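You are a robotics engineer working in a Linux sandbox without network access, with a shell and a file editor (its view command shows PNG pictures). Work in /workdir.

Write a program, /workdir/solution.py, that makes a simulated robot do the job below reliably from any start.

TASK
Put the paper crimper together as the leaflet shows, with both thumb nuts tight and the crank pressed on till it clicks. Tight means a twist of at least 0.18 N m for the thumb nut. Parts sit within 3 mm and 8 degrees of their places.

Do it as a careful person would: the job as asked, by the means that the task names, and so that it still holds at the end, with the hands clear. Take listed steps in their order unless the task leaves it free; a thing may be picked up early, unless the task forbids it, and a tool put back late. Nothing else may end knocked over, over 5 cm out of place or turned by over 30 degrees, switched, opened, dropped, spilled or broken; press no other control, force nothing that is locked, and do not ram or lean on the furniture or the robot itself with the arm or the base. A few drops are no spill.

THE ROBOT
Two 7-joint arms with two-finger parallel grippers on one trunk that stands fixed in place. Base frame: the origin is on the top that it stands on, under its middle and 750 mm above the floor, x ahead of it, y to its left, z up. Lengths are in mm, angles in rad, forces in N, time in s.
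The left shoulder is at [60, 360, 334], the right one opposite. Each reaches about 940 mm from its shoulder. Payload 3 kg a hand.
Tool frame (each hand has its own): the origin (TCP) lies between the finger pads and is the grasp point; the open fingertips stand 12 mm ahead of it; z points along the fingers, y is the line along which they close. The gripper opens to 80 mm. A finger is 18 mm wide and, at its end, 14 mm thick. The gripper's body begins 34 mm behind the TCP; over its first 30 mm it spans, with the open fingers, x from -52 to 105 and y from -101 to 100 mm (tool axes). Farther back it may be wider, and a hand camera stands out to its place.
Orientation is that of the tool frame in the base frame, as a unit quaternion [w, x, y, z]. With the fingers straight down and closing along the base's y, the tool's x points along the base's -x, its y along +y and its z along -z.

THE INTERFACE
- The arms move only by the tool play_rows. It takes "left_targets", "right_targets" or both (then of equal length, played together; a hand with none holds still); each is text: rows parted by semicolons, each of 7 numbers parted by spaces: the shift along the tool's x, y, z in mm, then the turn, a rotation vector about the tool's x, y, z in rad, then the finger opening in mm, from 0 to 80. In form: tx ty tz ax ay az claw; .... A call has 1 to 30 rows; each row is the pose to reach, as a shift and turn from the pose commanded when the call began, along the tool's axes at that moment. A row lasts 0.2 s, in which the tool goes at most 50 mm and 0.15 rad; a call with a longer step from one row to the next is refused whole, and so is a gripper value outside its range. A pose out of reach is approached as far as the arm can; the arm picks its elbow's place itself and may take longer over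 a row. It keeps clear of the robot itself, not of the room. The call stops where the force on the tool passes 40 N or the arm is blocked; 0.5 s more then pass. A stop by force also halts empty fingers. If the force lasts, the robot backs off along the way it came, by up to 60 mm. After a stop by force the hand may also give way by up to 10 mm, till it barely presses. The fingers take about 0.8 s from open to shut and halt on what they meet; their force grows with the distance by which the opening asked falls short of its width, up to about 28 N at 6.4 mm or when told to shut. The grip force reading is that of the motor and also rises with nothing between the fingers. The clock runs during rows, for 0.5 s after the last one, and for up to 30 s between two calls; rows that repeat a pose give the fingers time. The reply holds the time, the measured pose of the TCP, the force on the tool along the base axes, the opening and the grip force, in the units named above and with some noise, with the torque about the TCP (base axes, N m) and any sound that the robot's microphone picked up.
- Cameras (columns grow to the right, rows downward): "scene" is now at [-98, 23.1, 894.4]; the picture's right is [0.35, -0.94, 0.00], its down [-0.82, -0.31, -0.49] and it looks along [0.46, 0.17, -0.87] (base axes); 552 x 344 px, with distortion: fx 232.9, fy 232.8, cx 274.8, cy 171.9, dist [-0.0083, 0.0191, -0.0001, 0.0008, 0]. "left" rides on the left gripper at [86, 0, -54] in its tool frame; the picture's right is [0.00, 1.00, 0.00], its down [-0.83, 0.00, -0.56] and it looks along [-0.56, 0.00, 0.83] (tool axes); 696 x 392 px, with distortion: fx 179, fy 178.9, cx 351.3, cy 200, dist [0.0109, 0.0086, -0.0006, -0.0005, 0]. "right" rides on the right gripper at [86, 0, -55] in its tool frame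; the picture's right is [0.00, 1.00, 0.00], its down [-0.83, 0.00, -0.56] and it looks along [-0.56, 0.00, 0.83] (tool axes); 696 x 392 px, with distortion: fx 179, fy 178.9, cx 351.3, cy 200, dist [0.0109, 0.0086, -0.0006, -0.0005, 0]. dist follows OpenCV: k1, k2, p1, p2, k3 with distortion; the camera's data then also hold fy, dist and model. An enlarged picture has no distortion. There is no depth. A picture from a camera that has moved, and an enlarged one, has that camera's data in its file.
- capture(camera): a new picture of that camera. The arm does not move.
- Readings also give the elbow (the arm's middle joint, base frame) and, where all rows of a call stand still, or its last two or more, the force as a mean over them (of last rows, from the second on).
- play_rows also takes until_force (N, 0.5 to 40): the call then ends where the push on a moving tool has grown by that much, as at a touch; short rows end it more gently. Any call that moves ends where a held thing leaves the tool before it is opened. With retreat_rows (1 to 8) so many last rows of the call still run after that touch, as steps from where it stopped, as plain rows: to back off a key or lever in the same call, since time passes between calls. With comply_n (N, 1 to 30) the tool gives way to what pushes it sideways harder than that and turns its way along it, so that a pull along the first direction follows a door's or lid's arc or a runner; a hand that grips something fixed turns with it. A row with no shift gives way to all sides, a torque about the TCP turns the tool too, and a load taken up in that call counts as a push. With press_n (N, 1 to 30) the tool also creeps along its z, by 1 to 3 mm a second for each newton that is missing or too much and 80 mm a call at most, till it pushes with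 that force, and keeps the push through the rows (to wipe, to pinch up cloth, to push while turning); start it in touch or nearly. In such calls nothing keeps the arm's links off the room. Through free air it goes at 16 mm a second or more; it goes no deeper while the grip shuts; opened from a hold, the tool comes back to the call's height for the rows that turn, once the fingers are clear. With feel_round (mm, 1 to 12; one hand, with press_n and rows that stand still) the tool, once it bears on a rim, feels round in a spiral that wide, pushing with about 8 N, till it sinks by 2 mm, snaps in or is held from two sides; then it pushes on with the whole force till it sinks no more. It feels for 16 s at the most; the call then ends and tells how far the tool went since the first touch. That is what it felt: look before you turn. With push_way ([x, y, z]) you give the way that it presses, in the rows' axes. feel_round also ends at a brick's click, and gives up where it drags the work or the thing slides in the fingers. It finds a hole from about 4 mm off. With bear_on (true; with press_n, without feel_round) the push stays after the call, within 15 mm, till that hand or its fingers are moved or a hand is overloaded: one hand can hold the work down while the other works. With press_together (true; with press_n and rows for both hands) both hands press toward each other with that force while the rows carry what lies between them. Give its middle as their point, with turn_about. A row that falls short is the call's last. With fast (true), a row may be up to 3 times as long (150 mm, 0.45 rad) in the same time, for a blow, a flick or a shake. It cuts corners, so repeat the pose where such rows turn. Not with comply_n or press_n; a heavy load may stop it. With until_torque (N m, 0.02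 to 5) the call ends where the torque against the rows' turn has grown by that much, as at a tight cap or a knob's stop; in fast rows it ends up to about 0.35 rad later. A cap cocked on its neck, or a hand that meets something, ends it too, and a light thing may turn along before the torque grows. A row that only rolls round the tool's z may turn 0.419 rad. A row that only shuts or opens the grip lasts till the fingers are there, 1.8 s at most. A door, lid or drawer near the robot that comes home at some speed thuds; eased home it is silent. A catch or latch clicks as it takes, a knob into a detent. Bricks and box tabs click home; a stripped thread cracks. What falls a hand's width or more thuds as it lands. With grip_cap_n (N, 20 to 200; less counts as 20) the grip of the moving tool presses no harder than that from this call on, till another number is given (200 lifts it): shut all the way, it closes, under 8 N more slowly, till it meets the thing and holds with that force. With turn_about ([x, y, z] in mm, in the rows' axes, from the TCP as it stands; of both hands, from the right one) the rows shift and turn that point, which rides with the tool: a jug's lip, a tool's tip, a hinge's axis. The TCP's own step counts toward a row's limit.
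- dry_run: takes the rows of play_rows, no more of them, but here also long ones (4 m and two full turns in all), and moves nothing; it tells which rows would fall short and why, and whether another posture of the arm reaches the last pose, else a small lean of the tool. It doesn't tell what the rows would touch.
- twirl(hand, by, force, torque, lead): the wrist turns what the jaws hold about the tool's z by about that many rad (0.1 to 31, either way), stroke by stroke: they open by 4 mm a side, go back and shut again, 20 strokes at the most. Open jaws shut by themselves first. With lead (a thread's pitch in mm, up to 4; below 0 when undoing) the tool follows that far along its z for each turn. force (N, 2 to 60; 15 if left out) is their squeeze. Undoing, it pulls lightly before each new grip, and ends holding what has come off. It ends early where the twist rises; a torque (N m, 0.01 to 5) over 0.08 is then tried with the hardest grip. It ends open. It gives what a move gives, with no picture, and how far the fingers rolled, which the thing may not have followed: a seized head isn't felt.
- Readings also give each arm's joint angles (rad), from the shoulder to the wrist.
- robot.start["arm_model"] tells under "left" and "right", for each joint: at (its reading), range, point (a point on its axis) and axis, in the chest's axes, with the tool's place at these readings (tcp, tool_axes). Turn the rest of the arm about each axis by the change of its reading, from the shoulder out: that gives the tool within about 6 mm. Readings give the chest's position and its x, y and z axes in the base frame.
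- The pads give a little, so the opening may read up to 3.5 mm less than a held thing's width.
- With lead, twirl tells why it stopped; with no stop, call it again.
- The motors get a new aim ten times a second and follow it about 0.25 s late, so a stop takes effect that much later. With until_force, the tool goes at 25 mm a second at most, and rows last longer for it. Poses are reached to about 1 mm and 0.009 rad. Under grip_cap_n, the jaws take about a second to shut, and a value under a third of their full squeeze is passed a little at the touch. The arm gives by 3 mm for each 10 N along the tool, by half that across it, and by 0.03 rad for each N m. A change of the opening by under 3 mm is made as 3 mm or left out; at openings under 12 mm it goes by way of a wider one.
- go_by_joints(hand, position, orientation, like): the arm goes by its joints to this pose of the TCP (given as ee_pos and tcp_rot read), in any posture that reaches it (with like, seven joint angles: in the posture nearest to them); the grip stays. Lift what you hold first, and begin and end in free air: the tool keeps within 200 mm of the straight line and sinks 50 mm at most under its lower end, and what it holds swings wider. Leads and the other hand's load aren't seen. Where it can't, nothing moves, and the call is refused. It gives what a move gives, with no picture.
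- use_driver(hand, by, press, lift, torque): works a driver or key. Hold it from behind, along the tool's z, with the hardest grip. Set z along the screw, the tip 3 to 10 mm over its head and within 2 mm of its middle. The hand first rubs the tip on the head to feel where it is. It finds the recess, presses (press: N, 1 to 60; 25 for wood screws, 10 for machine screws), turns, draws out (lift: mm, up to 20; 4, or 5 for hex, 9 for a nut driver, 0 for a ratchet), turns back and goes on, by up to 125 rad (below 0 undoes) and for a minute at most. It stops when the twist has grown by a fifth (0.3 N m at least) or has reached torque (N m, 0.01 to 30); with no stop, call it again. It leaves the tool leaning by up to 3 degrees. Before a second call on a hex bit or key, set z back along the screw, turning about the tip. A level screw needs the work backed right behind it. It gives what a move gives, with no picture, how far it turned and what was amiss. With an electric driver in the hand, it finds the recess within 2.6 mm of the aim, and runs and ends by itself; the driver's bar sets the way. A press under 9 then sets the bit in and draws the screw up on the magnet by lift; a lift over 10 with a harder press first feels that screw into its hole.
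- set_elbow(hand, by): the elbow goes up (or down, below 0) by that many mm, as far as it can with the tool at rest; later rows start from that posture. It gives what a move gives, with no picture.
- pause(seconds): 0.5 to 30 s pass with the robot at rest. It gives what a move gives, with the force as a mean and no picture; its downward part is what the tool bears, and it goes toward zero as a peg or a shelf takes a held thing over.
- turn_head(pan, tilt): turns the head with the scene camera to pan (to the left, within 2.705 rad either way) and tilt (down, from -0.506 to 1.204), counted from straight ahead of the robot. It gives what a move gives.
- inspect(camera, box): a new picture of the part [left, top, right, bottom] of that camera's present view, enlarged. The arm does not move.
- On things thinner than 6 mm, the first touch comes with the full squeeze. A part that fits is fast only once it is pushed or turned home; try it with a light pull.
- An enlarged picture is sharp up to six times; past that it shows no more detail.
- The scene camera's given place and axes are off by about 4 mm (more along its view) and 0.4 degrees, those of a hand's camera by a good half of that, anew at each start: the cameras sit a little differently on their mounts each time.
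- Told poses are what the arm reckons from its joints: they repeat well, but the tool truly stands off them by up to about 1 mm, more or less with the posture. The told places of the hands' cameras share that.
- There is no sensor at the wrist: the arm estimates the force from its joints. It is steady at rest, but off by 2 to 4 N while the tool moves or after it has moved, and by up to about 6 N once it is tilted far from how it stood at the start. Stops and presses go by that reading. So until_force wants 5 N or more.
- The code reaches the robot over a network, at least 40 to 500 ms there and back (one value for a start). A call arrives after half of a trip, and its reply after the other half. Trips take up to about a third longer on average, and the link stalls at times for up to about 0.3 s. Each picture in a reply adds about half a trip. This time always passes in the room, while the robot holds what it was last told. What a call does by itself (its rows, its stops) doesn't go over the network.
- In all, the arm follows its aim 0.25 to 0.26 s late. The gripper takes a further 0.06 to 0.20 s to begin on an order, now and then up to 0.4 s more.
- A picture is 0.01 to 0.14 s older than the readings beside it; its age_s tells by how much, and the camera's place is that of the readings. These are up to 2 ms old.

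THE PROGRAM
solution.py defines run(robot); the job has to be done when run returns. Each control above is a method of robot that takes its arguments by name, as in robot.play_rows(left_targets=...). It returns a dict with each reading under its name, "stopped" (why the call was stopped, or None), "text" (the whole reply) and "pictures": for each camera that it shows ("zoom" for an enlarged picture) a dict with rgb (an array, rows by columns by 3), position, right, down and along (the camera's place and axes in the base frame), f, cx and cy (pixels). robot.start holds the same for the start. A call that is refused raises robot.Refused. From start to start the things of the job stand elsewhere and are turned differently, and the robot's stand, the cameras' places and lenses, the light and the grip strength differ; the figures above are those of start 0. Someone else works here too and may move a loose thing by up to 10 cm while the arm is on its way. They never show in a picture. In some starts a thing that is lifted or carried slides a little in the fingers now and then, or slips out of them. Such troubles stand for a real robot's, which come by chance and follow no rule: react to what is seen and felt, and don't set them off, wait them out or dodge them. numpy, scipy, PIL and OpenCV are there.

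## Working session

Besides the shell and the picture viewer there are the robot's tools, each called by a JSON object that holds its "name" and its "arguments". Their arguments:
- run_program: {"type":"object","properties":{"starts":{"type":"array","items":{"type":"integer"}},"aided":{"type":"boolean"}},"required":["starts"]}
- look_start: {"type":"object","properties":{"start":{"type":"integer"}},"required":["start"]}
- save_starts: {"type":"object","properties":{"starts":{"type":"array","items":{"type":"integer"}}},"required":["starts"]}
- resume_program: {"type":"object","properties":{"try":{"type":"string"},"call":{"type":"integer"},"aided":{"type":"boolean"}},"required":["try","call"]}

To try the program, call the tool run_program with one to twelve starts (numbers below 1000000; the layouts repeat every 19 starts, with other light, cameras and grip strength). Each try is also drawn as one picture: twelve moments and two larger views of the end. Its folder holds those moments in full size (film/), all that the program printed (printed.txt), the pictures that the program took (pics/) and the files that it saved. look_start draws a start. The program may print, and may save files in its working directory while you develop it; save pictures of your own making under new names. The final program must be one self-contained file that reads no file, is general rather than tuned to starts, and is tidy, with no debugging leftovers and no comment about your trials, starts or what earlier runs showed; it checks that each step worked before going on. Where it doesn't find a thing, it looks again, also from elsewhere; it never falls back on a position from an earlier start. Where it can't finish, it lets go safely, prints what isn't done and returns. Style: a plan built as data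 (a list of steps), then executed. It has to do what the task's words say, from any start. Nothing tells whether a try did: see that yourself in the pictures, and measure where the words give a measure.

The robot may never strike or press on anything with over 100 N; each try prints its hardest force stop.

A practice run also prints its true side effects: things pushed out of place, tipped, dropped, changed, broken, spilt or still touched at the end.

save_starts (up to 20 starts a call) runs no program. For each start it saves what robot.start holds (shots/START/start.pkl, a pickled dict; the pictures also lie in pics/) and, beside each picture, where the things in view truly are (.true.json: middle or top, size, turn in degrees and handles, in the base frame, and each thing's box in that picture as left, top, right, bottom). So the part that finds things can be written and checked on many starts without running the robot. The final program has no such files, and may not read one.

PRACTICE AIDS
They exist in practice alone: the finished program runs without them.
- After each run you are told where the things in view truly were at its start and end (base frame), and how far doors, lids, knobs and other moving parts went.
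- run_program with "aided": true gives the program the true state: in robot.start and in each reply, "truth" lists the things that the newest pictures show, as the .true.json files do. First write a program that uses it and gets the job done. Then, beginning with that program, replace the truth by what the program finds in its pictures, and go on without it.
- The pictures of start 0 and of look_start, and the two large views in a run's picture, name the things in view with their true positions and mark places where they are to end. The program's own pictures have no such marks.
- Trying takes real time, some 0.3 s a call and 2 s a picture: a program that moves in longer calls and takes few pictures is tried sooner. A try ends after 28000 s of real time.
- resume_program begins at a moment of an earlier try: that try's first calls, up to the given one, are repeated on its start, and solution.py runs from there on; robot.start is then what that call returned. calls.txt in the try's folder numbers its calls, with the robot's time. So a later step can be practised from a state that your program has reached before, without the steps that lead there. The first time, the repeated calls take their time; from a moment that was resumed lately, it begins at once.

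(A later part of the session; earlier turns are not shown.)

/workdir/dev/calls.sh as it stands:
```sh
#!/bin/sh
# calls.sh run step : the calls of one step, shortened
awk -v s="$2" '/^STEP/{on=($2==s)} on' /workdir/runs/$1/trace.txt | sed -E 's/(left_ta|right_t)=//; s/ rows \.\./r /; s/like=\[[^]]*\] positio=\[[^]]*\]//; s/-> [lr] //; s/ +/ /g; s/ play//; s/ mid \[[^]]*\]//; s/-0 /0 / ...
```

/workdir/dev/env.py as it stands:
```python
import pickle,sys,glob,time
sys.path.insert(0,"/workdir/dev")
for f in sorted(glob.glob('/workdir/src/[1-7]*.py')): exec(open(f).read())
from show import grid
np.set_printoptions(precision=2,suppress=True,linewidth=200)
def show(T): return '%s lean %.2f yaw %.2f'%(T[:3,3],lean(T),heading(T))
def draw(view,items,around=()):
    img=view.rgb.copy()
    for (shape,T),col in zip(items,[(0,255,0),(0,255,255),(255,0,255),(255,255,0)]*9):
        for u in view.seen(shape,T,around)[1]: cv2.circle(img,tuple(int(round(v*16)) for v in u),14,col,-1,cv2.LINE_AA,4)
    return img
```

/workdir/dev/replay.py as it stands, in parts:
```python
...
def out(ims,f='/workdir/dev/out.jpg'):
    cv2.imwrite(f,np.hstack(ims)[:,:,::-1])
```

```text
  File "solution.py", line 1703, in find_way
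    grasps = [thing.pose @ downward((0, 0, height), azimuth) for azimuth in azimuths]
              ^^^^^^^^^^
AttributeError: 'NoneType' object has no attribute 'pose'

end at 190.4

start 33: the program ran to its end; ended at 889 s after 555 calls; force stops 0; side effects: none; picture: runs/032_start33/film.png
truly, at the start (base frame, mm): crimper base middle [301.0, 42.0, 38.0], turned -90.0 degrees; idler roller middle [243.0, 325.0, 30.0], turned -147.0 degrees; drive roller middle [237.0, 172.0, 38.0], turned 73.0 degrees; spacer sleeve middle [325.0, -280.0, 8.0], turned -1.0 degrees; spacer sleeve middle [402.0, -122.0, 26.0], turned -1.0 degrees; bridge plate middle [360.0, 245.0, 22.0], turned -90.0 degrees; thumb nut middle [224.0, -133.0, 13.0], turned -105.0 degrees; thumb nut middle [380.0, -211.0, 13.0], turned -57.0 degrees; crank middle [258.0, -241.0, 15.0], turned 175.0 degrees; glue nozzle middle [530.0, -395.0, 169.0], turned to 120.0 degrees (shut 0.0, open 120.0); glue bottle collar middle [530.0, -395.0, 150.0], turned -128.0 degrees; glue bottle middle [530.0, -395.0, 78.0], turned -128.0 degrees; crimper leaflet middle [548.0, 40.0, 133.0], turned -89.0 degrees; narrow three-petal cone middle [650.0, -360.0, 27.0], its own corners [[624.0, -332.0, 2.0], [638.0, -398.0, 2.0], [675.0, -388.0, 2.0], [680.0, -333.0, 1.0]], 67% lying open; wide three-petal cone middle [650.0, -460.0, 18.0], its own corners [[614.0, -426.0, 16.0], [622.0, -500.0, 9.0], [641.0, -499.0, 30.0], [675.0, -454.0, 3.0]], 52% lying open; orange middle [697.0, -576.0, 106.0], turned -41.0 degrees
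truly, at the end (base frame, mm): crimper base middle [301.0, 43.0, 38.0], turned -92.0 degrees; idler roller middle [301.0, 64.0, 41.0], turned -144.0 degrees; drive roller middle [300.0, 22.0, 49.0], turned 1.0 degrees; spacer sleeve middle [298.0, -21.0, 35.0], turned 50.0 degrees; spacer sleeve middle [304.0, 107.0, 35.0], turned 49.0 degrees; bridge plate middle [301.0, 43.0, 59.0], turned -93.0 degrees; thumb nut middle [298.0, -21.0, 70.0], turned -133.0 degrees; thumb nut middle [303.0, 107.0, 70.0], turned 1.0 degrees; crank middle [303.0, 5.0, 90.0], turned -80.0 degrees; roller board middle [315.0, 245.0, 11.0], turned -90.0 degrees; crimper leaflet middle [548.0, 40.0, 133.0], turned -89.0 degrees; fittings board middle [315.0, -165.0, 12.0], turned -90.0 degrees; paper calyx middle [288.0, 451.0, 17.0], its own corners [[267.0, 472.0, 0.0], [262.0, 437.0, 0.0], [294.0, 422.0, 0.0], [302.0, 478.0, 0.0]], 100% lying open; glue dish middle [610.0, 395.0, 18.0], turned -90.0 degrees; large paper leaf middle [307.0, 535.0, 3.0], its own corners [[284.0, 542.0, 9.0], [294.0, 502.0, 3.0], [329.0, 526.0, 8.0], [315.0, 577.0, 1.0]], 100% lying open; paper square middle [470.0, 510.0, 1.0], its own corners [[417.0, 556.0, 0.0], [424.0, 457.0, 1.0], [523.0, 464.0, 0.0], [516.0, 563.0, 1.0]], 100% lying open
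truly, parts that move: glue nozzle turns from 0 (shut) to 120 (open) degrees: 120 at the start, 120 to 120 on the way, 120 at the end
second sleeve on its post: the fingers did not close on the sleeve
The paper crimper is put together.
breakaway -65.0 [np.float64(0.2), np.float64(0.11), np.float64(0.14), np.float64(0.15), np.float64(0.13), np.float64(0.04), np.float64(0.17), np.float64(0.21), np.float64(0.41), np.float64(0.52), np.float64(0.63), np.float64(0.43), np.float64(0.42), np.float64(0.44)]
Traceback (most recent call last):
  File "solution.py", line 2015, in run
    if BREAKAWAY: _breakaway(_T['job'])
                  ~~~~~~~~~~^^^^^^^^^^^
  File "solution.py", line 1992, in _breakaway
    arm, grasp = job.hover_over(nut, x, 17, NUT_OPENING, range(0, 360, 15), (-20, -40))
                 ~~~~~~~~~~~~~~^^^^^^^^^^^^^^^^^^^^^^^^^^^^^^^^^^^^^^^^^^^^^^^^^^^^^^^^
  File "solution.py", line 1709, in hover_over
    if not self.travel(arm, way, opening):
           ~~~~~~~~~~~^^^^^^^^^^^^^^^^^^^
  File "solution.py", line 1442, in travel
    raise Setback(f'the {arm.side} arm finds no way')
<run_path>.Setback: the left arm finds no way

end at 889.3

start 34: the program ran to its end; ended at 479 s after 345 calls; force stops 0; side effects: none; picture: runs/032_start34/film.png
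truly, at the start (base frame, mm): crimper base middle [302.0, 38.0, 38.0], turned -88.0 degrees; idler roller middle [256.0, 345.0, 28.0], turned 21.0 degrees; drive roller middle [219.0, 219.0, 38.0], turned -135.0 degrees; spacer sleeve middle [222.0, -245.0, 26.0], turned -170.0 degrees; spacer sleeve middle [195.0, -141.0, 8.0], turned -85.0 degrees; bridge plate middle [360.0, 245.0, 22.0], turned -90.0 degrees; thumb nut middle [413.0, -222.0, 13.0], turned 44.0 degrees; thumb nut middle [339.0, -170.0, 13.0], turned -4.0 degrees; crank middle [318.0, -247.0, 13.0], turned 87.0 degrees; glue nozzle middle [530.0, -395.0, 169.0], turned to 120.0 degrees (shut 0.0, open 120.0); glue bottle collar middle [530.0, -395.0, 150.0], turned -128.0 degrees; crimper leaflet middle [540.0, 125.0, 133.0], turned -92.0 degrees; glue bottle middle [530.0, -395.0, 78.0], turned -128.0 degrees; narrow three-petal cone middle [650.0, -360.0, 27.0], its own corners [[624.0, -332.0, 2.0], [638.0, -398.0, 2.0], [675.0, -388.0, 2.0], [680.0, -333.0, 1.0]], 67% lying open; flattened three-petal cone middle [650.0, -260.0, 12.0], its own corners [[642.0, -239.0, 1.0], [615.0, -288.0, 0.0], [701.0, -304.0, 5.0], [647.0, -239.0, 3.0]], 64% lying open; wide three-petal cone middle [650.0, -460.0, 18.0], its own corners [[614.0, -426.0, 16.0], [622.0, -500.0, 9.0], [641.0, -500.0, 30.0], [675.0, -454.0, 3.0]], 52% lying open
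truly, at the end (base frame, mm): crimper base middle [302.0, 38.0, 38.0], turned -88.0 degrees; idler roller middle [301.0, 58.0, 41.0], turned 15.0 degrees; drive roller middle [303.0, 17.0, 49.0], turned -178.0 degrees; spacer sleeve middle [222.0, -245.0, 26.0], turned -170.0 degrees; spacer sleeve middle [195.0, -141.0, 8.0], turned -85.0 degrees; bridge plate middle [360.0, 245.0, 22.0], turned -90.0 degrees; thumb nut middle [413.0, -222.0, 13.0], turned 44.0 degrees; thumb nut middle [339.0, -170.0, 13.0], turned -4.0 degrees; crank middle [318.0, -247.0, 13.0], turned 87.0 degrees
truly, parts that move: glue nozzle turns from 0 (shut) to 120 (open) degrees: 120 at the start, 120 to 120 on the way, 120 at the end; sixty second key slides from 0 (shut) to 2 (open) mm: -0 at the start, -0 to -0 on the way, -0 at the end; thirty second key slides from 0 (shut) to 2 (open) mm: -0 at the start, -0 to -0 on the way, -0 at the end
idler roller on the white pin: the idler roller could not be approached
first sleeve on its post: the fingers met something on their way
first sleeve on its post: the sleeve is not where it was seen
first sleeve on its post: the sleeve could not be approached
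first sleeve on its post: the sleeve is not where it was seen
first sleeve on its post: the sleeve could not be approached
Not done: first sleeve on its post; second sleeve on its post; bridge over the posts and shafts; first thumb nut on its post; first thumb nut tight; second thumb nut on its post; second thumb nut tight; crank on the drive shaft; crank pressed till it clicks; crank turned as in the leaflet; hands clear
solution.py", line 1992, in _breakaway
    arm, grasp = job.hover_over(nut, x, 17, NUT_OPENING, range(0, 360, 15), (-20, -40))
                 ~~~~~~~~~~~~~~^^^^^^^^^^^^^^^^^^^^^^^^^^^^^^^^^^^^^^^^^^^^^^^^^^^^^^^^
  File "solution.py", line 1708, in hover_over
    arm, way = self.easiest(find_way)
               ~~~~~~~~~~~~^^^^^^^^^^
  File "solution.py", line 1463, in easiest
    ways = [(arm, find_way(arm)) for arm in arms or self.arms.values()]
                  ~~~~~~~~^^^^^
  File "solution.py", line 1703, in find_way
    grasps = [thing.pose @ downward((0, 0, height), azimuth) for azimuth in azimuths]
              ^^^^^^^^^^
AttributeError: 'NoneType' object has no attribute 'pose'

end at 479.1

start 37: the program ran to its end; ended at 707 s after 517 calls; force stops 0; side effects: none; picture: runs/032_start37/film.png
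truly, at the start (base frame, mm): crimper base middle [312.0, 0.0, 38.0], turned -87.0 degrees; idler roller middle [288.0, 265.0, 30.0], turned -112.0 degrees; drive roller middle [212.0, 167.0, 38.0], turned -67.0 degrees; spacer sleeve middle [423.0, -270.0, 20.0], turned -161.0 degrees; spacer sleeve middle [391.0, -314.0, 8.0], turned 17.0 degrees; bridge plate middle [353.0, 219.0, 22.0], turned -88.0 degrees; thumb nut middle [265.0, -161.0, 13.0], turned 28.0 degrees; thumb nut middle [339.0, -248.0, 13.0], turned 44.0 degrees; crank middle [262.0, -315.0, 12.0], turned 66.0 degrees; glue nozzle middle [530.0, -445.0, 169.0], turned to 120.0 degrees (shut 0.0, open 120.0); glue bottle collar middle [530.0, -445.0, 150.0], turned -128.0 degrees; crimper leaflet middle [541.0, 13.0, 133.0], turned -90.0 degrees; glue bottle middle [530.0, -445.0, 78.0], turned -128.0 degrees; bird house ornament middle [559.0, -707.0, 138.0], turned -144.0 degrees; narrow three-petal cone middle [650.0, -410.0, 27.0], its own corners [[624.0, -382.0, 2.0], [638.0, -448.0, 2.0], [675.0, -438.0, 2.0], [680.0, -383.0, 1.0]], 67% lying open; orange middle [696.0, -626.0, 106.0], turned -41.0 degrees
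truly, at the end (base frame, mm): crimper base middle [312.0, 1.0, 38.0], turned -88.0 degrees; idler roller middle [311.0, 22.0, 41.0], turned -162.0 degrees; drive roller middle [314.0, -20.0, 49.0], turned -22.0 degrees; spacer sleeve middle [310.0, 65.0, 35.0], turned 138.0 degrees; spacer sleeve middle [315.0, -63.0, 35.0], turned -163.0 degrees; bridge plate middle [313.0, 1.0, 59.0], turned -88.0 degrees; thumb nut middle [310.0, 65.0, 70.0], turned -13.0 degrees; thumb nut middle [315.0, -63.0, 70.0], turned 54.0 degrees; crank middle [318.0, -37.0, 90.0], turned -74.0 degrees; roller board middle [308.0, 218.0, 11.0], turned -88.0 degrees; crimper leaflet middle [541.0, 13.0, 133.0], turned -90.0 degrees; fittings board middle [295.0, -215.0, 12.0], turned -83.0 degrees; paper calyx middle [288.0, 401.0, 17.0], its own corners [[267.0, 422.0, 0.0], [262.0, 387.0, 0.0], [294.0, 372.0, 0.0], [302.0, 428.0, 0.0]], 100% lying open; large paper leaf middle [307.0, 485.0, 3.0], its own corners [[284.0, 492.0, 9.0], [294.0, 452.0, 3.0], [329.0, 476.0, 8.0], [315.0, 527.0, 1.0]], 100% lying open; paper square middle [470.0, 460.0, 1.0], its own corners [[417.0, 506.0, 0.0], [424.0, 407.0, 1.0], [523.0, 414.0, 0.0], [517.0, 513.0, 1.0]], 100% lying open; small paper leaf middle [358.0, 495.0, 2.0], its own corners [[349.0, 526.0, 1.0], [342.0, 486.0, 7.0], [366.0, 464.0, 0.0], [375.0, 502.0, 7.0]], 100% lying open
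truly, parts that move: glue nozzle turns from 0 (shut) to 120 (open) degrees: 120 at the start, 120 to 120 on the way, 120 at the end
The paper crimper is put together.
breakaway -65.0 [np.float64(0.49), np.float64(0.33), np.float64(0.25), np.float64(0.38), np.float64(0.28), np.float64(0.37), np.float64(0.24), np.float64(0.22), np.float64(0.13), np.float64(0.07), np.float64(0.13), np.float64(0.01), np.float64(-0.06), np.float64(0.06)]
Traceback (most recent call last):
  File "solution.py", line 2015, in run
    if BREAKAWAY: _breakaway(_T['job'])
                  ~~~~~~~~~~^^^^^^^^^^^
  File "solution.py", line 1992, in _breakaway
    arm, grasp = job.hover_over(nut, x, 17, NUT_OPENING, range(0, 360, 15), (-20, -40))
                 ~~~~~~~~~~~~~~^^^^^^^^^^^^^^^^^^^^^^^^^^^^^^^^^^^^^^^^^^^^^^^^^^^^^^^^
  File "solution.py", line 1709, in hover_over
    if not self.travel(arm, way, opening):
           ~~~~~~~~~~~^^^^^^^^^^^^^^^^^^^
  File "solution.py", line 1442, in travel
    raise Setback(f'the {arm.side} arm finds no way')
<run_path>.Setback: the left arm finds no way

end at 706.7
```

```bash
cd /workdir; cat dev/tr.sh; sh dev/tr.sh 032_start30 0 200 | head -40
```

```text
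#!/bin/sh
# tr.sh run [from-step] : digest without the calls
awk -v s="${2:-0}" '/^STEP/{on=($2>=s)} on' /workdir/runs/$1/trace.txt | grep -E '^(STEP| SETBACK| MOUNT| TIP| GRASP| HOLD| LOCATE|END|   REFUSED|Traceback|  File|[A-Za-z]*Error)|stopped|Stopped|out of reach' | cut -c1-${3:-230}
STEP 0 find the parts call 0 t 0
STEP 1 calibrate the left camera call 13 t 14.6
 MOUNT o002_mount [ 1.28 -2.46  0.97] [-0.27 -0.14  0.01] [266.74 104.4   -1.09] lean 0.2 yaw -93.3 sup 0.82 pads 0.86
STEP 2 calibrate the right camera call 23 t 33.8
 MOUNT o003_mount [0.   0.2  0.93] [-0.   -0.26 -0.27] [269.89 110.85  -2.51] lean 0.9 yaw -92.7 sup 0.38 pads 0.46
 SETBACK the right camera could not be calibrated
 MOUNT o005_mount [0.46 0.37 0.54] [-0.03 -0.31 -0.37] [269.47 110.84  -1.94] lean 0.9 yaw -92.5 sup 0.38 pads 0.38
 SETBACK the right camera could not be calibrated
 MOUNT o007_mount [-0.43  0.91  0.06] [-0.04 -0.15 -0.13] [269.97 111.17  -1.46] lean 0.7 yaw -92.6 sup 0.39 pads 0.39
 SETBACK the right camera could not be calibrated
 MOUNT o009_mount [-0.09  1.08 -0.77] [-0.17 -0.21 -0.21] [269.87 111.18  -0.45] lean 0.7 yaw -92.6 sup 0.38 pads 0.35
 SETBACK the right camera could not be calibrated
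 MOUNT o011_mount [-0.06  0.58  0.53] [-0.01 -0.26 -0.29] [270.18 110.88  -2.11] lean 1.0 yaw -92.6 sup 0.38 pads 0.41
 SETBACK the right camera could not be calibrated
Traceback (most recent call last):
  File "solution.py", line 2015, in run
  File "solution.py", line 1992, in _breakaway
  File "solution.py", line 1708, in hover_over
  File "solution.py", line 1463, in easiest
  File "solution.py", line 1703, in find_way
AttributeError: 'NoneType' object has no attribute 'pose'
END 124 190.4
```

```bash
cd /workdir && sh dev/tr.sh 032_start26 4 230 | head -40; grep -A12 STOCK runs/032_start26/trace.txt | grep -E "STOCK|drive" | cut -c1-200
```

```text
STEP 4 drive roller on the pink pin call 70 t 110.8
 GRASP drive roller ('right', 'grip', [0], 'w', 46, 'cant', 0, 'cost 0.1', 'direct', True, '[299.74 205.94  39.97]', '[ 0. -0. -1.]') 0.2s
 LOCATE o009_drive_roller False [299.89 205.87   5.97] lean 0.3 yaw 7.3 moved [0. 0. 0.] sup 0.01 mid [299.8 205.9  37.6] TRUE [303.0, 280.0, 38.0] yaw -18.0 tilt 0  1.1s
 SETBACK the drive roller is not where it was seen
 GRASP drive roller ('right', 'grip', [0], 'w', 46, 'cant', 0, 'cost 0.5', 'direct', True, '[303.06 281.46  39.98]', '[ 0. -0. -1.]') 0.3s
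 LOCATE o011_drive_roller True [302.97 281.46   5.07] lean 0.0 yaw 7.4 moved [-0.24  0.05 -0.91] sup 0.83 mid [303.  281.5  36.7] TRUE [303.0, 280.0, 38.0] yaw -18.0 tilt 0  0.3s
 LOCATE o012_bridge True [360.71 245.19  16.63] lean 2.1 yaw 89.8 moved [ 0.41 -0.86 -1.2 ] sup 0.70 mid [360.6 245.1  20.6] TRUE [360.0, 245.0, 22.0] yaw -90.0 tilt 0  0.4s
 GRASP drive roller ('right', 'grip', [0], 'w', 46, 'cant', 0, 'cost 0.1', 'direct', True, '[302.97 281.46  39.07]', '[ 0. -0. -1.]') 0.2s
   103 t165 play right_t=4 rows ..0 -0 -75.53 0 -0 -0 0 -> r [302.8, 281.1, 133.8] F [-0.9, -1.3, -1.9] Tz -0.1 w 16.0 ['stopped in row 4 (right hand): the held thing left the tool; the commanded pose is now the measured one']
 SETBACK the drive roller is no longer in the hand
 GRASP drive roller ('left', 'grip', [15], 'w', 46, 'cant', 0, 'cost 3.7', 'direct', True, '[390.54 467.89  26.88]', '[ 0.3  -0.77 -0.57]') 1.5s
 LOCATE o014_drive_roller False [409.72 435.25  23.44] lean 90.0 yaw -148.4 moved [0. 0. 0.] sup 0.30 mid [393.1 462.1  23.5] TRUE [396.0, 463.0, 24.0] yaw 32.0 tilt 90  0.8s
 SETBACK the drive roller is not where it was seen
 GRASP drive roller ('left', 'grip', [15], 'w', 46, 'cant', 0, 'cost 3.7', 'direct', True, '[390.59 467.92  26.89]', '[ 0.3  -0.77 -0.57]') 1.5s
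 LOCATE o016_drive_roller False [409.86 435.32  23.5 ] lean 90.0 yaw -147.9 moved [0. 0. 0.] sup 0.30 mid [393.1 462.1  23.5] TRUE [396.0, 463.0, 24.0] yaw 32.0 tilt 90  0.8s
 SETBACK the drive roller is not where it was seen
 GRASP drive roller ('left', 'grip', [15], 'w', 46, 'cant', 0, 'cost 3.7', 'direct', True, '[390.56 467.91  26.89]', '[ 0.32 -0.76 -0.57]') 1.5s
 LOCATE o018_drive_roller False [409.99 435.41  23.52] lean 90.1 yaw -147.5 moved [0. 0. 0.] sup 0.24 mid [393.2 462.2  23.5] TRUE [396.0, 463.0, 24.0] yaw 32.0 tilt 90  0.8s
 SETBACK the drive roller is not where it was seen
Traceback (most recent call last):
  File "solution.py", line 2015, in run
  File "solution.py", line 1992, in _breakaway
  File "solution.py", line 1708, in hover_over
  File "solution.py", line 1463, in easiest
  File "solution.py", line 1703, in find_way
AttributeError: 'NoneType' object has no attribute 'pose'
END 155 256.8
 STOCK o001_survey missing []
      drive roller [298.18 202.73   5.97] lean 0.3 yaw 7.3 mid [298.  202.8  37.6] TRUE [300.0, 205.0, 38.0] yaw -18.0 tilt 0
 STOCK o010_survey missing []
      drive roller [303.21 281.4    5.98] lean 0.3 yaw 7.5 mid [303.1 281.5  37.6] TRUE [303.0, 280.0, 38.0] yaw -18.0 tilt 0
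 STOCK o013_survey missing []
      drive roller [409.72 435.25  23.44] lean 90.0 yaw -148.4 mid [393.1 462.1  23.5] TRUE [396.0, 463.0, 24.0] yaw 32.0 tilt 90
 STOCK o015_survey missing []
      drive roller [409.86 435.32  23.5 ] lean 90.0 yaw -147.9 mid [393.1 462.1  23.5] TRUE [396.0, 463.0, 24.0] yaw 32.0 tilt 90
 STOCK o017_survey missing []
      drive roller [409.99 435.41  23.52] lean 90.1 yaw -147.5 mid [393.2 462.2  23.5] TRUE [396.0, 463.0, 24.0] yaw 32.0 tilt 90
```

```bash
cd /workdir && python3 - <<'E'
import cv2,numpy as np
a=cv2.imread('runs/032_start30/o003_mount.jpg'); b=cv2.imread('runs/032_start26/o014_drive_roller.jpg')
print(a.shape,b.shape)
a=cv2.resize(a,(1600,int(a.shape[0]*1600/a.shape[1]))); b=cv2.resize(b,(1600,int(b.shape[0]*1600/b.shape[1])))
cv2.imwrite('dev/out.jpg',np.vstack([a,b]))
E
cat dev/replay.py
```

```text
(390, 2088, 3) (390, 1392, 3)
exec(open('/workdir/dev/env.py').read())
def load(f):
    d=pickle.load(open(f,'rb')); vs=[]
    for v in d['views']:
        rgb=cv2.imdecode(v['png'],1); T=v['told']
        w=View(dict(rgb=rgb,position=T[:3,3],right=T[:3,0],down=T[:3,1],along=T[:3,2],f=v['f'],cx=v['centre'][0],cy=v['centre'][1]))
        w.pose=v['pose']; w.screens=[(SHAPES[k] if isinstance(k,str) else finger_shape(round(k,1)),T) for k,T in v['screens']]
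        vs.append(w)
    d['views']=vs
    if 'around' in d: d['around']=[Thing(k,T) for k,T in d['around']]
    return d
def out(ims,f='/workdir/dev/out.jpg'):
    cv2.imwrite(f,np.hstack(ims)[:,:,::-1])
```

View /workdir/dev/out.jpg

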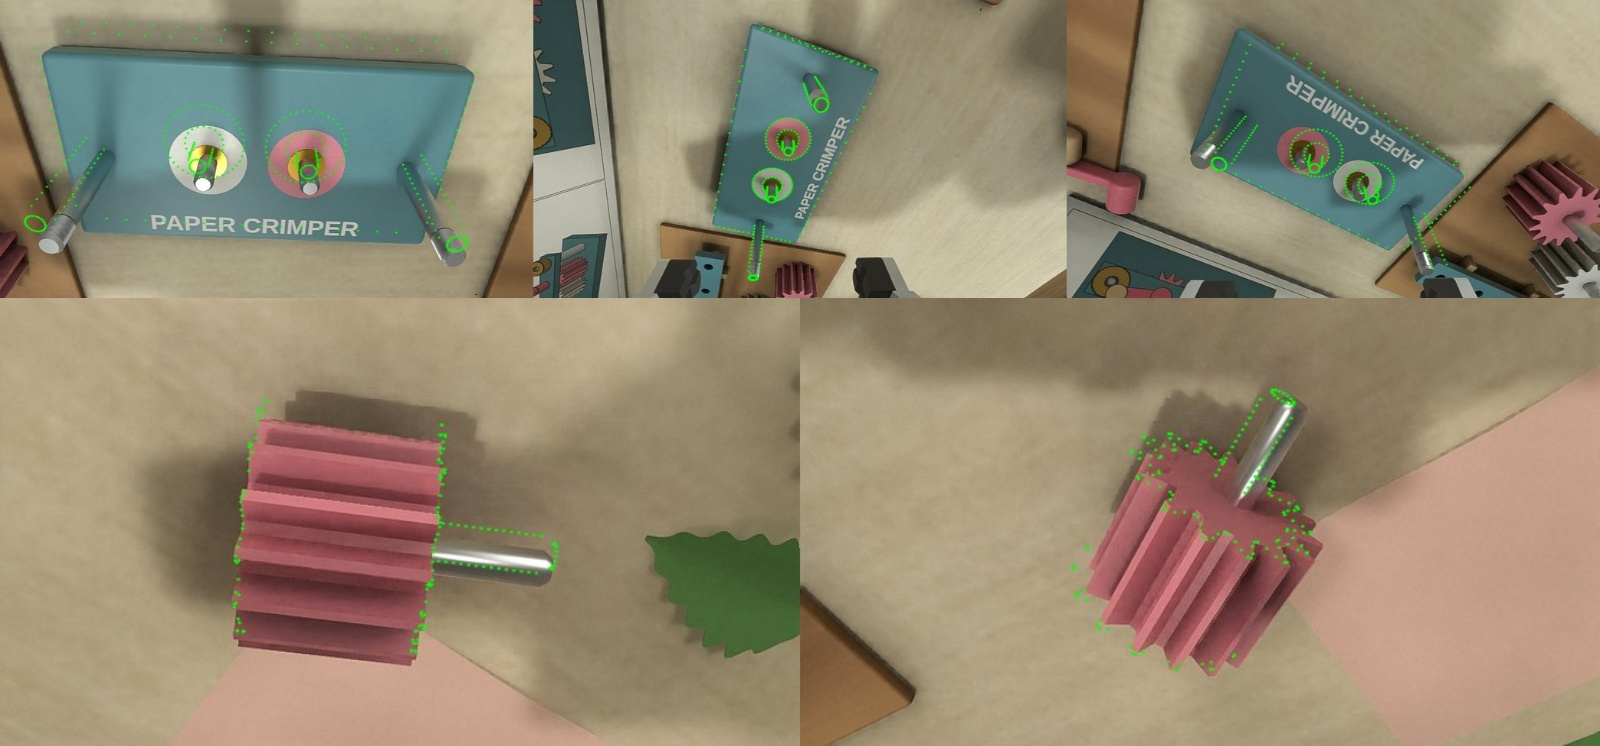

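```bash
cd /workdir && sh dev/tr.sh 032_start19 10 210 | grep -v -E "^  File|Traceback" | head -24; grep -A13 STOCK runs/032_start19/trace.txt | grep -E "STOCK|nut" | cut -c1-200 | tail -8
```

```text
STEP 10 second thumb nut on its post call 359 t 578.2
 GRASP thumb nut ('right', 'grip', [0], 'w', 27, 'cant', 0, 'cost 1.1', 'direct', True, '[324.24 -39.33  25.04]', '[ 0.43  0.   -0.9 ]') 0.4s
 LOCATE o044_thumb_nut True [331.04 -41.24   5.11] lean 2.0 yaw -83.2 moved [-0.59 -1.96 -4.62] sup 0.66 mid [331.  -41.   12.2] TRUE [332.0, -41.0, 13.0] yaw 94.0 tilt 0  0.4s
 LOCATE o045_crank True [302.05 -84.72  15.02] lean 90.8 yaw -110.8 moved [-2.27 -0.85 -0.53] sup 0.71 mid [273.6 -92.2  14.3] TRUE [275.0, -92.0, 15.0] yaw -111.0 tilt 90  0.0s
 GRASP thumb nut ('right', 'grip', [0], 'w', 27, 'cant', 0, 'cost 1.2', 'direct', True, '[330.97 -40.64  22.1 ]', '[ 0.   -0.04 -1.  ]') 0.6s
   374 t599 play right_t=4 rows ..0.69 -2.59 -75.23 0 0 0 0 -> r [330.5, -41.0, 105.5] F [1.4, -0.5, -2.1] Tz -0.06 w 0.0 ['stopped in row 4 (right hand): the held thing left the tool; the commanded pose is now
 SETBACK the thumb nut is no longer in the hand
 GRASP thumb nut None 0.1s
 LOCATE o047_thumb_nut False [304.09  -9.88  13.88] lean 87.3 yaw 130.8 moved [0. 0. 0.] sup 0.29 mid [299.6  -4.5  14.2] TRUE [302.0, -5.0, 15.0] yaw 16.0 tilt 121  1.2s
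 SETBACK the thumb nut is not where it was seen
 GRASP thumb nut None 0.1s
 LOCATE o049_thumb_nut False [304.07  -9.89  13.9 ] lean 87.4 yaw 130.9 moved [0. 0. 0.] sup 0.29 mid [299.6  -4.5  14.2] TRUE [302.0, -5.0, 15.0] yaw 16.0 tilt 121  1.3s
 SETBACK the thumb nut is not where it was seen
 GRASP thumb nut None 0.1s
 LOCATE o051_thumb_nut True [306.94  -9.39  12.86] lean 91.3 yaw 131.8 moved [ 2.96  0.48 -1.03] sup 0.43 mid [302.2  -4.1  12.7] TRUE [302.0, -5.0, 15.0] yaw 16.0 tilt 121  1.1s
 GRASP thumb nut None 0.0s
 GRASP thumb nut None 0.0s
 GRASP thumb nut None 0.0s
 GRASP thumb nut None 0.0s
 GRASP thumb nut None 0.0s
 GRASP thumb nut None 0.0s
   435 t705 play left_ta=23 rows ..0 0 100 0 0 0 0 until_f=10 -> l [274.3, -20.1, 30.3] F [-0.6, -1.9, 4.5] Tz 0.52 w 0.0 ["stopped in row 23 (left hand): the force on the tool changed by as much as was asked; 
 GRASP thumb nut None 0.0s
 LOCATE o052_thumb_nut False [306.94  -9.39  12.86] lean 91.3 yaw 131.8 moved [0. 0. 0.] sup 0.31 mid [302.2  -4.1  12.7] TRUE [302.0, -5.0, 15.0] yaw 16.0 tilt 121  0.3s
 STOCK o050_survey missing []
      thumb nut [303.98  -9.87  13.89] lean 87.3 yaw 130.9 mid [299.5  -4.5  14.2] TRUE [302.0, -5.0, 15.0] yaw 16.0 tilt 121
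      thumb nut [252.17 149.52  61.75] lean 0.0 yaw -23.3 mid [252.2 149.5  68.8] TRUE [253.0, 148.0, 70.0] yaw 21.0 tilt 0
 GRASP thumb nut None 0.1s
 STOCK o053_survey missing []
      thumb nut [304.07  -9.86  13.91] lean 87.5 yaw 130.8 mid [299.6  -4.5  14.2] TRUE [302.0, -5.0, 15.0] yaw 16.0 tilt 121
      thumb nut [252.01 149.64  61.79] lean 0.1 yaw -23.2 mid [252.  149.6  68.8] TRUE [253.0, 148.0, 70.0] yaw 21.0 tilt 0
 GRASP thumb nut None 0.1s
```

```bash
cd /workdir && sh dev/tr.sh 032_start24 10 210 | grep -v -E "^  File|Traceback" | head -16; sh dev/calls.sh 032_start24 10 230 | head -24
```

```text
STEP 10 second thumb nut on its post call 324 t 463.0
 GRASP thumb nut None 0.1s
 LOCATE o043_thumb_nut True [ 178.81 -300.93    4.94] lean 0.0 yaw -0.0 moved [-2.35  0.67 -4.82] sup 0.78 mid [ 178.8 -300.9   12. ] TRUE [179.0, -301.0, 13.0] yaw 112.0 tilt 0  0.3s
 GRASP thumb nut ('left', 'grip', [2], 'w', 27, 'cant', 0, 'cost 2.1', 'direct', True, '[ 180.82 -299.77   22.53]', '[-0.27 -0.15 -0.95]') 0.5s
 GRASP thumb nut ('left', 'grip', [2], 'w', 27, 'cant', 0, 'cost 7.1', 'direct', True, '[ 180.82 -299.77   22.53]', '[-0.27 -0.15 -0.95]') 0.5s
 GRASP thumb nut ('left', 'grip', [2], 'w', 27, 'cant', 0, 'cost 12.1', 'direct', True, '[ 180.82 -299.77   22.53]', '[-0.27 -0.15 -0.95]') 0.5s
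 GRASP thumb nut ('left', 'grip', [2], 'w', 27, 'cant', 0, 'cost 17.1', 'direct', True, '[ 180.82 -299.77   22.53]', '[-0.27 -0.15 -0.95]') 0.5s
 GRASP thumb nut ('left', 'grip', [2], 'w', 27, 'cant', 0, 'cost 22.1', 'direct', True, '[ 180.82 -299.77   22.53]', '[-0.27 -0.15 -0.95]') 0.5s
 GRASP thumb nut ('left', 'grip', [2], 'w', 27, 'cant', 0, 'cost 27.1', 'direct', True, '[ 180.82 -299.77   22.53]', '[-0.27 -0.15 -0.95]') 0.5s
 GRASP thumb nut ('left', 'grip', [2], 'w', 27, 'cant', 0, 'cost 32.1', 'direct', True, '[ 180.82 -299.77   22.53]', '[-0.27 -0.15 -0.95]') 0.5s
 SETBACK the thumb nut could not be approached
 GRASP thumb nut None 0.1s
 LOCATE o045_thumb_nut True [ 178.74 -300.97    4.82] lean 0.0 yaw -0.0 moved [-1.68  1.03 -4.88] sup 0.80 mid [ 178.7 -301.    11.9] TRUE [179.0, -301.0, 13.0] yaw 112.0 tilt 0  0.3s
 GRASP thumb nut ('left', 'grip', [2], 'w', 27, 'cant', 0, 'cost 37.2', 'direct', True, '[ 180.75 -299.81   22.53]', '[-0.27 -0.15 -0.95]') 0.5s
 GRASP thumb nut ('left', 'grip', [2], 'w', 27, 'cant', 0, 'cost 42.2', 'direct', True, '[ 180.75 -299.81   22.53]', '[-0.27 -0.15 -0.95]') 0.5s
 GRASP thumb nut ('left', 'grip', [2], 'w', 27, 'cant', 0, 'cost 47.2', 'direct', True, '[ 180.75 -299.81   22.53]', '[-0.27 -0.15 -0.95]') 0.5s
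STEP 10 second thumb nut on its post call 324 t 463.0
 GRASP thumb nut None 0.1s
 325 t466 go_b [429.3, -334.1, 419.3] F [1.3, 0.8, -0.2] Tz -0.03 w 34.6 
 326 t468 go_b [289.8, -650.9, 419.3] F [-0.6, 0.3, 0.7] Tz 0.02 w 34.6 
 refused go_by_joints {'hand': 'right', 'like': [-2.55, -0.2, 0.0, 2.15, 0.0, 1.6, 0.0], 'position': [-275.49, -585.2, 369.32]} go_by_joints was refused: it found no way there; nothing moved
 327 t472 11r 133.71 -310.01 25.5 -0.1 0.21 0.91 34.7 [-35.3, -738.0, 393.6] F [-2.3, -1.8, -1.1] Tz 0.07 w 34.6 
 328 t474 10r 81.89 -269.63 44.1 -0.23 0.18 0.7 34.7 [-275.0, -585.1, 369.6] F [-0.3, -0.5, -0.7] Tz 0.23 w 34.6 
 329 t476 1r -0.17 0 0.4 0 0 0 34.7 [-275.7, -585.5, 369.8] F [-0.1, -0.4, -0.1] Tz 0.24 w 34.6 
 330 t480 go_b [366.3, 568.6, 418.9] F [-1.1, -0.3, 0.6] Tz -0.09 w 36.0 
 331 t481 2r 0 0 0 0 0 0 70 [366.2, 568.7, 418.8] F [-1.3, -0.4, 0.6] Tz -0.09 w 70.0 
 332 t485 go_b [299.8, -166.1, 267.3] F [-0.3, -0.1, 0.5] Tz 0.03 w 70.0 
 refused go_by_joints {'hand': 'left', 'like': [1.28, 0.72, -0.01, 1.58, 0.41, 0.99, -2.13], 'position': [213.2, -299.42, 109.02]} go_by_joints was refused: it found no way there; nothing moved
 333 t488 8r -105.47 60.01 187.51 0.12 -0.03 0.71 70 [212.9, -299.7, 110.0] F [-0.6, -0.8, -0.9] Tz -0.03 w 70.0 
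 334 t488 1r 0.36 0 0.99 0 0 0 70 [213.2, -299.5, 108.9] F [-0.4, -1.0, -0.3] Tz -0.01 w 70.0 
 335 t490 3r 0 0 0 0 0 -1.22 70 [213.6, -299.2, 109.2] F [-1.2, -0.2, 0.4] Tz -0.15 w 70.0 
 337 t491 3r 0 0 0 0 0 1.22 70 [213.3, -299.4, 109.4] F [-1.3, -0.4, 0.3] Tz -0.12 w 70.0 
 LOCATE o043_thumb_nut True [ 178.81 -300.93 4.94] lean 0.0 yaw -0.0 moved [-2.35 0.67 -4.82] sup 0.78 TRUE [179.0, -301.0, 13.0] yaw 112.0 tilt 0 0.3s
 GRASP thumb nut ('left', 'grip', [2], 'w', 27, 'cant', 0, 'cost 2.1', 'direct', True, '[ 180.82 -299.77 22.53]', '[-0.27 -0.15 -0.95]') 0.5s
 refused go_by_joints {'hand': 'right', 'like': [-0.9, -0.6, 0.0, 2.42, 0.0, 1.32, 0.0], 'position': [289.97, -650.38, 419.44]} go_by_joints was refused: it found no way there; nothing moved
 339 t495 11r 159.46 297.19 31.55 0.19 -0.18 -0.87 34.7 [22.7, -743.4, 403.8] F [-0.5, -0.3, 0.0] Tz 0.12 w 34.6 
 340 t498 10r 113.78 258.99 25.79 0.15 -0.14 -0.75 34.7 [290.3, -650.0, 419.7] F [-0.3, 0.3, 0.4] Tz 0.11 w 34.6 
 341 t499 1r 0 0 0.43 0 0 0 34.7 [290.2, -650.2, 419.6] F [-0.2, 0.2, 0.4] Tz 0.11 w 34.6 
 342 t501 go_b [-276.2, -584.0, 368.7] F [1.1, -1.5, -0.4] Tz 0.29 w 34.6 
 343 t502 2r 0 0 0 0 0 0 34 [213.2, -299.3, 108.8] F [-1.1, -0.8, 0.7] Tz -0.16 w 34.0 
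```

```bash
cd /workdir && sh dev/calls.sh 032_start24 10 330 | sed -n 25,36p; grep -A12 "o001_survey" runs/032_start24/trace.txt | cut -c1-170; echo; sh dev/calls.sh 032_start29 8 250 | grep -v -E "^ [0-9]+ t[0-9]+ [0-9]+r" | head -24
```

```text
 344 t504 go_b [206.0, -285.4, 112.0] F [-0.7, 0.9, 1.2] Tz 0.01 w 34.0 
 346 dry_run ["left hand would fall short: row 1 (row 1: the arm would meet the robot's body; short by 18.0 mm and 0.0 rad; no clear posture reaches the last pose from here; it does with the tool turned by [-0.244, "]
 GRASP thumb nut ('left', 'grip', [2], 'w', 27, 'cant', 0, 'cost 7.1', 'direct', True, '[ 180.82 -299.77 22.53]', '[-0.27 -0.15 -0.95]') 0.5s
 347 t506 go_b [206.1, -285.2, 111.7] F [-0.6, 0.9, 1.2] Tz 0.01 w 34.0 
 349 dry_run ["left hand would fall short: row 1 (row 1: the arm would meet the robot's body; short by 18.0 mm and 0.0 rad; no clear posture reaches the last pose from here; it does with the tool turned by [-0.244, "]
 GRASP thumb nut ('left', 'grip', [2], 'w', 27, 'cant', 0, 'cost 12.1', 'direct', True, '[ 180.82 -299.77 22.53]', '[-0.27 -0.15 -0.95]') 0.5s
 350 t507 go_b [206.1, -285.3, 111.7] F [-0.6, 0.9, 1.2] Tz 0.02 w 34.0 
 352 dry_run ["left hand would fall short: row 1 (row 1: the arm would meet the robot's body; short by 18.0 mm and 0.0 rad; no clear posture reaches the last pose from here; it does with the tool turned by [-0.244, "]
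 GRASP thumb nut ('left', 'grip', [2], 'w', 27, 'cant', 0, 'cost 17.1', 'direct', True, '[ 180.82 -299.77 22.53]', '[-0.27 -0.15 -0.95]') 0.5s
 353 t509 go_b [206.1, -285.2, 111.7] F [-0.5, 1.0, 1.2] Tz 0.02 w 34.0 
 355 dry_run ["left hand would fall short: row 1 (row 1: the arm would meet the robot's body; short by 18.0 mm and 0.0 rad; no clear posture reaches the last pose from here; it does with the tool turned by [-0.244, "]
 GRASP thumb nut ('left', 'grip', [2], 'w', 27, 'cant', 0, 'cost 22.1', 'direct', True, '[ 180.82 -299.77 22.53]', '[-0.27 -0.15 -0.95]') 0.5s
 STOCK o001_survey missing []
      base [267.23 -11.17  -0.73] lean 0.5 yaw -90.1 mid [267.3 -10.8  37.1] TRUE [265.0, -10.0, 38.0] yaw -90.0 tilt 0
      leaflet [403.94   7.47   1.86] lean 63.0 yaw -93.2 
      fittings board [ 262.46 -217.5    -0.05] lean 0.2 yaw -87.9 
      roller board [258.66 180.77  -0.07] lean 0.2 yaw -89.7 
      bridge [304.06 181.51  17.84] lean 1.7 yaw 89.9 mid [304.1 181.6  21.8] TRUE [302.0, 185.0, 22.0] yaw -89.0 tilt 0
      drive roller [237.86 170.06   5.85] lean 0.3 yaw 2.3 mid [237.7 170.1  37.4] TRUE [236.0, 173.0, 38.0] yaw 2.0 tilt 0
      idler roller [182.24 232.13   5.89] lean 1.3 yaw 4.6 mid [182.5 232.6  30. ] TRUE [180.0, 236.0, 30.0] yaw 5.0 tilt 0
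      crank [ 137.87 -126.13    5.86] lean 75.0 yaw 47.3 mid [ 167.  -128.6    8.9] TRUE [164.0, -128.0, 11.0] yaw 47.0 tilt 76
      thumb nut [ 275.15 -236.99    9.81] lean 26.8 yaw 176.0 mid [ 272.3 -235.5   16.1] TRUE [271.0, -236.0, 13.0] yaw 161.0 tilt 0
      sleeve [ 324.9  -136.03    5.73] lean 5.6 yaw 0.1 mid [ 326.7 -136.5   25.1] TRUE [327.0, -136.0, 26.0] yaw -105.0 tilt 0
      thumb nut [ 184.09 -302.36    9.76] lean 25.8 yaw 134.7 mid [ 181.9 -300.2   16.1] TRUE [179.0, -301.0, 13.0] yaw 112.0 tilt 0
      sleeve [ 217.65 -216.51    5.73] lean 5.6 yaw 0.1 mid [ 219.2 -217.6   25.1] TRUE [218.0, -219.0, 26.0] yaw 167.0 tilt 0

STEP 8 first thumb nut on its post call 217 t 353.4
 GRASP thumb nut ('left', 'grip', [1], 'w', 27, 'cant', 0, 'cost 3.0', 'direct', True, '[ 259.1 -178.56 28.89]', '[ 0.26 0.12 -0.96]') 1.5s
 218 t358 go_b [412.2, -244.1, 419.6] F [0.4, 0.9, -1.9] Tz -0.13 w 36.3 
 219 t361 go_b [289.7, -650.4, 418.7] F [-0.2, 1.8, -1.9] Tz -0.05 w 36.3 
 220 t365 go_b [-275.1, -584.9, 368.7] F [0.8, 0.9, -0.3] Tz 0.01 w 36.3 
 221 t369 go_b [366.6, 569.3, 419.1] F [-0.9, 0.4, 2.1] Tz 0.0 w 25.2 
 223 t372 go_b [421.4, 442.0, 418.6] F [-0.7, 3.4, -0.9] Tz 0.0 w 70.2 
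 224 t376 go_b [261.3, -177.9, 115.0] F [0.3, 3.0, 1.3] Tz 0.09 w 70.2 
 LOCATE o032_thumb_nut True [ 261.79 -180.12 4.05] lean 0.0 yaw 0.0 moved [-2.95 -0.93 -5.67] sup 0.71 TRUE [262.0, -180.0, 13.0] yaw -73.0 tilt 0 0.4s
 LOCATE o033_crank True [ 232.54 -110.81 15.03] lean 93.3 yaw 12.5 moved [0.57 1.01 0.61] sup 0.66 TRUE [255.0, -132.0, 15.0] yaw 12.0 tilt 90 0.0s
 GRASP thumb nut ('left', 'grip', [3], 'w', 27, 'cant', 0, 'cost 1.8', 'direct', True, '[ 262.9 -184.27 23.05]', '[-0.15 0.55 -0.82]') 2.3s
 230 t386 go_b [276.6, -236.7, 99.6] F [-0.6, 2.2, -0.2] Tz 0.12 w 34.2 
 GRASP thumb nut ('left', 'grip', [3], 'w', 27, 'cant', 0, 'cost 1.8', 'direct', True, '[ 262.9 -184.27 23.05]', '[-0.15 0.55 -0.82]') 2.5s
 233 t394 go_b [262.2, -180.1, 110.5] F [-0.4, 1.4, 0.0] Tz 0.0 w 70.2 
 LOCATE o034_thumb_nut True [ 262.04 -179.83 4.58] lean 0.0 yaw 0.0 moved [0.25 0.28 0.52] sup 0.72 TRUE [262.0, -180.0, 13.0] yaw -73.0 tilt 0 0.1s
 LOCATE o035_crank True [ 232.7 -110.65 15.35] lean 92.9 yaw 12.6 moved [0.16 0.16 0.32] sup 0.68 TRUE [255.0, -132.0, 15.0] yaw 12.0 tilt 90 0.0s
 GRASP thumb nut ('left', 'grip', [3], 'w', 27, 'cant', 0, 'cost 1.7', 'direct', True, '[ 263.15 -183.99 23.05]', '[-0.15 0.55 -0.82]') 2.3s
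 239 t404 go_b [277.8, -237.1, 100.2] F [-1.0, 1.7, -0.8] Tz 0.07 w 34.2 
 GRASP thumb nut ('left', 'grip', [3], 'w', 27, 'cant', 0, 'cost 1.7', 'direct', True, '[ 263.15 -183.99 23.05]', '[-0.15 0.55 -0.82]') 2.2s
 242 t411 go_b [262.0, -179.9, 111.1] F [0.8, 1.4, 0.1] Tz 0.03 w 70.2 
 LOCATE o036_thumb_nut True [ 261.94 -180.09 4.29] lean 0.0 yaw 0.0 moved [-0.1 -0.26 -0.28] sup 0.72 TRUE [262.0, -180.0, 13.0] yaw -73.0 tilt 0 0.0s
 LOCATE o037_crank True [ 232.64 -110.89 14.84] lean 92.3 yaw 12.6 moved [-0.07 -0.24 -0.51] sup 0.64 TRUE [255.0, -132.0, 15.0] yaw 12.0 tilt 90 0.0s
 GRASP thumb nut ('left', 'grip', [3], 'w', 27, 'cant', 0, 'cost 1.8', 'direct', True, '[ 263.05 -184.24 23.05]', '[-0.15 0.55 -0.82]') 2.2s
 248 t422 go_b [276.9, -236.5, 99.8] F [-0.7, 1.2, 1.9] Tz 0.03 w 34.2 
```

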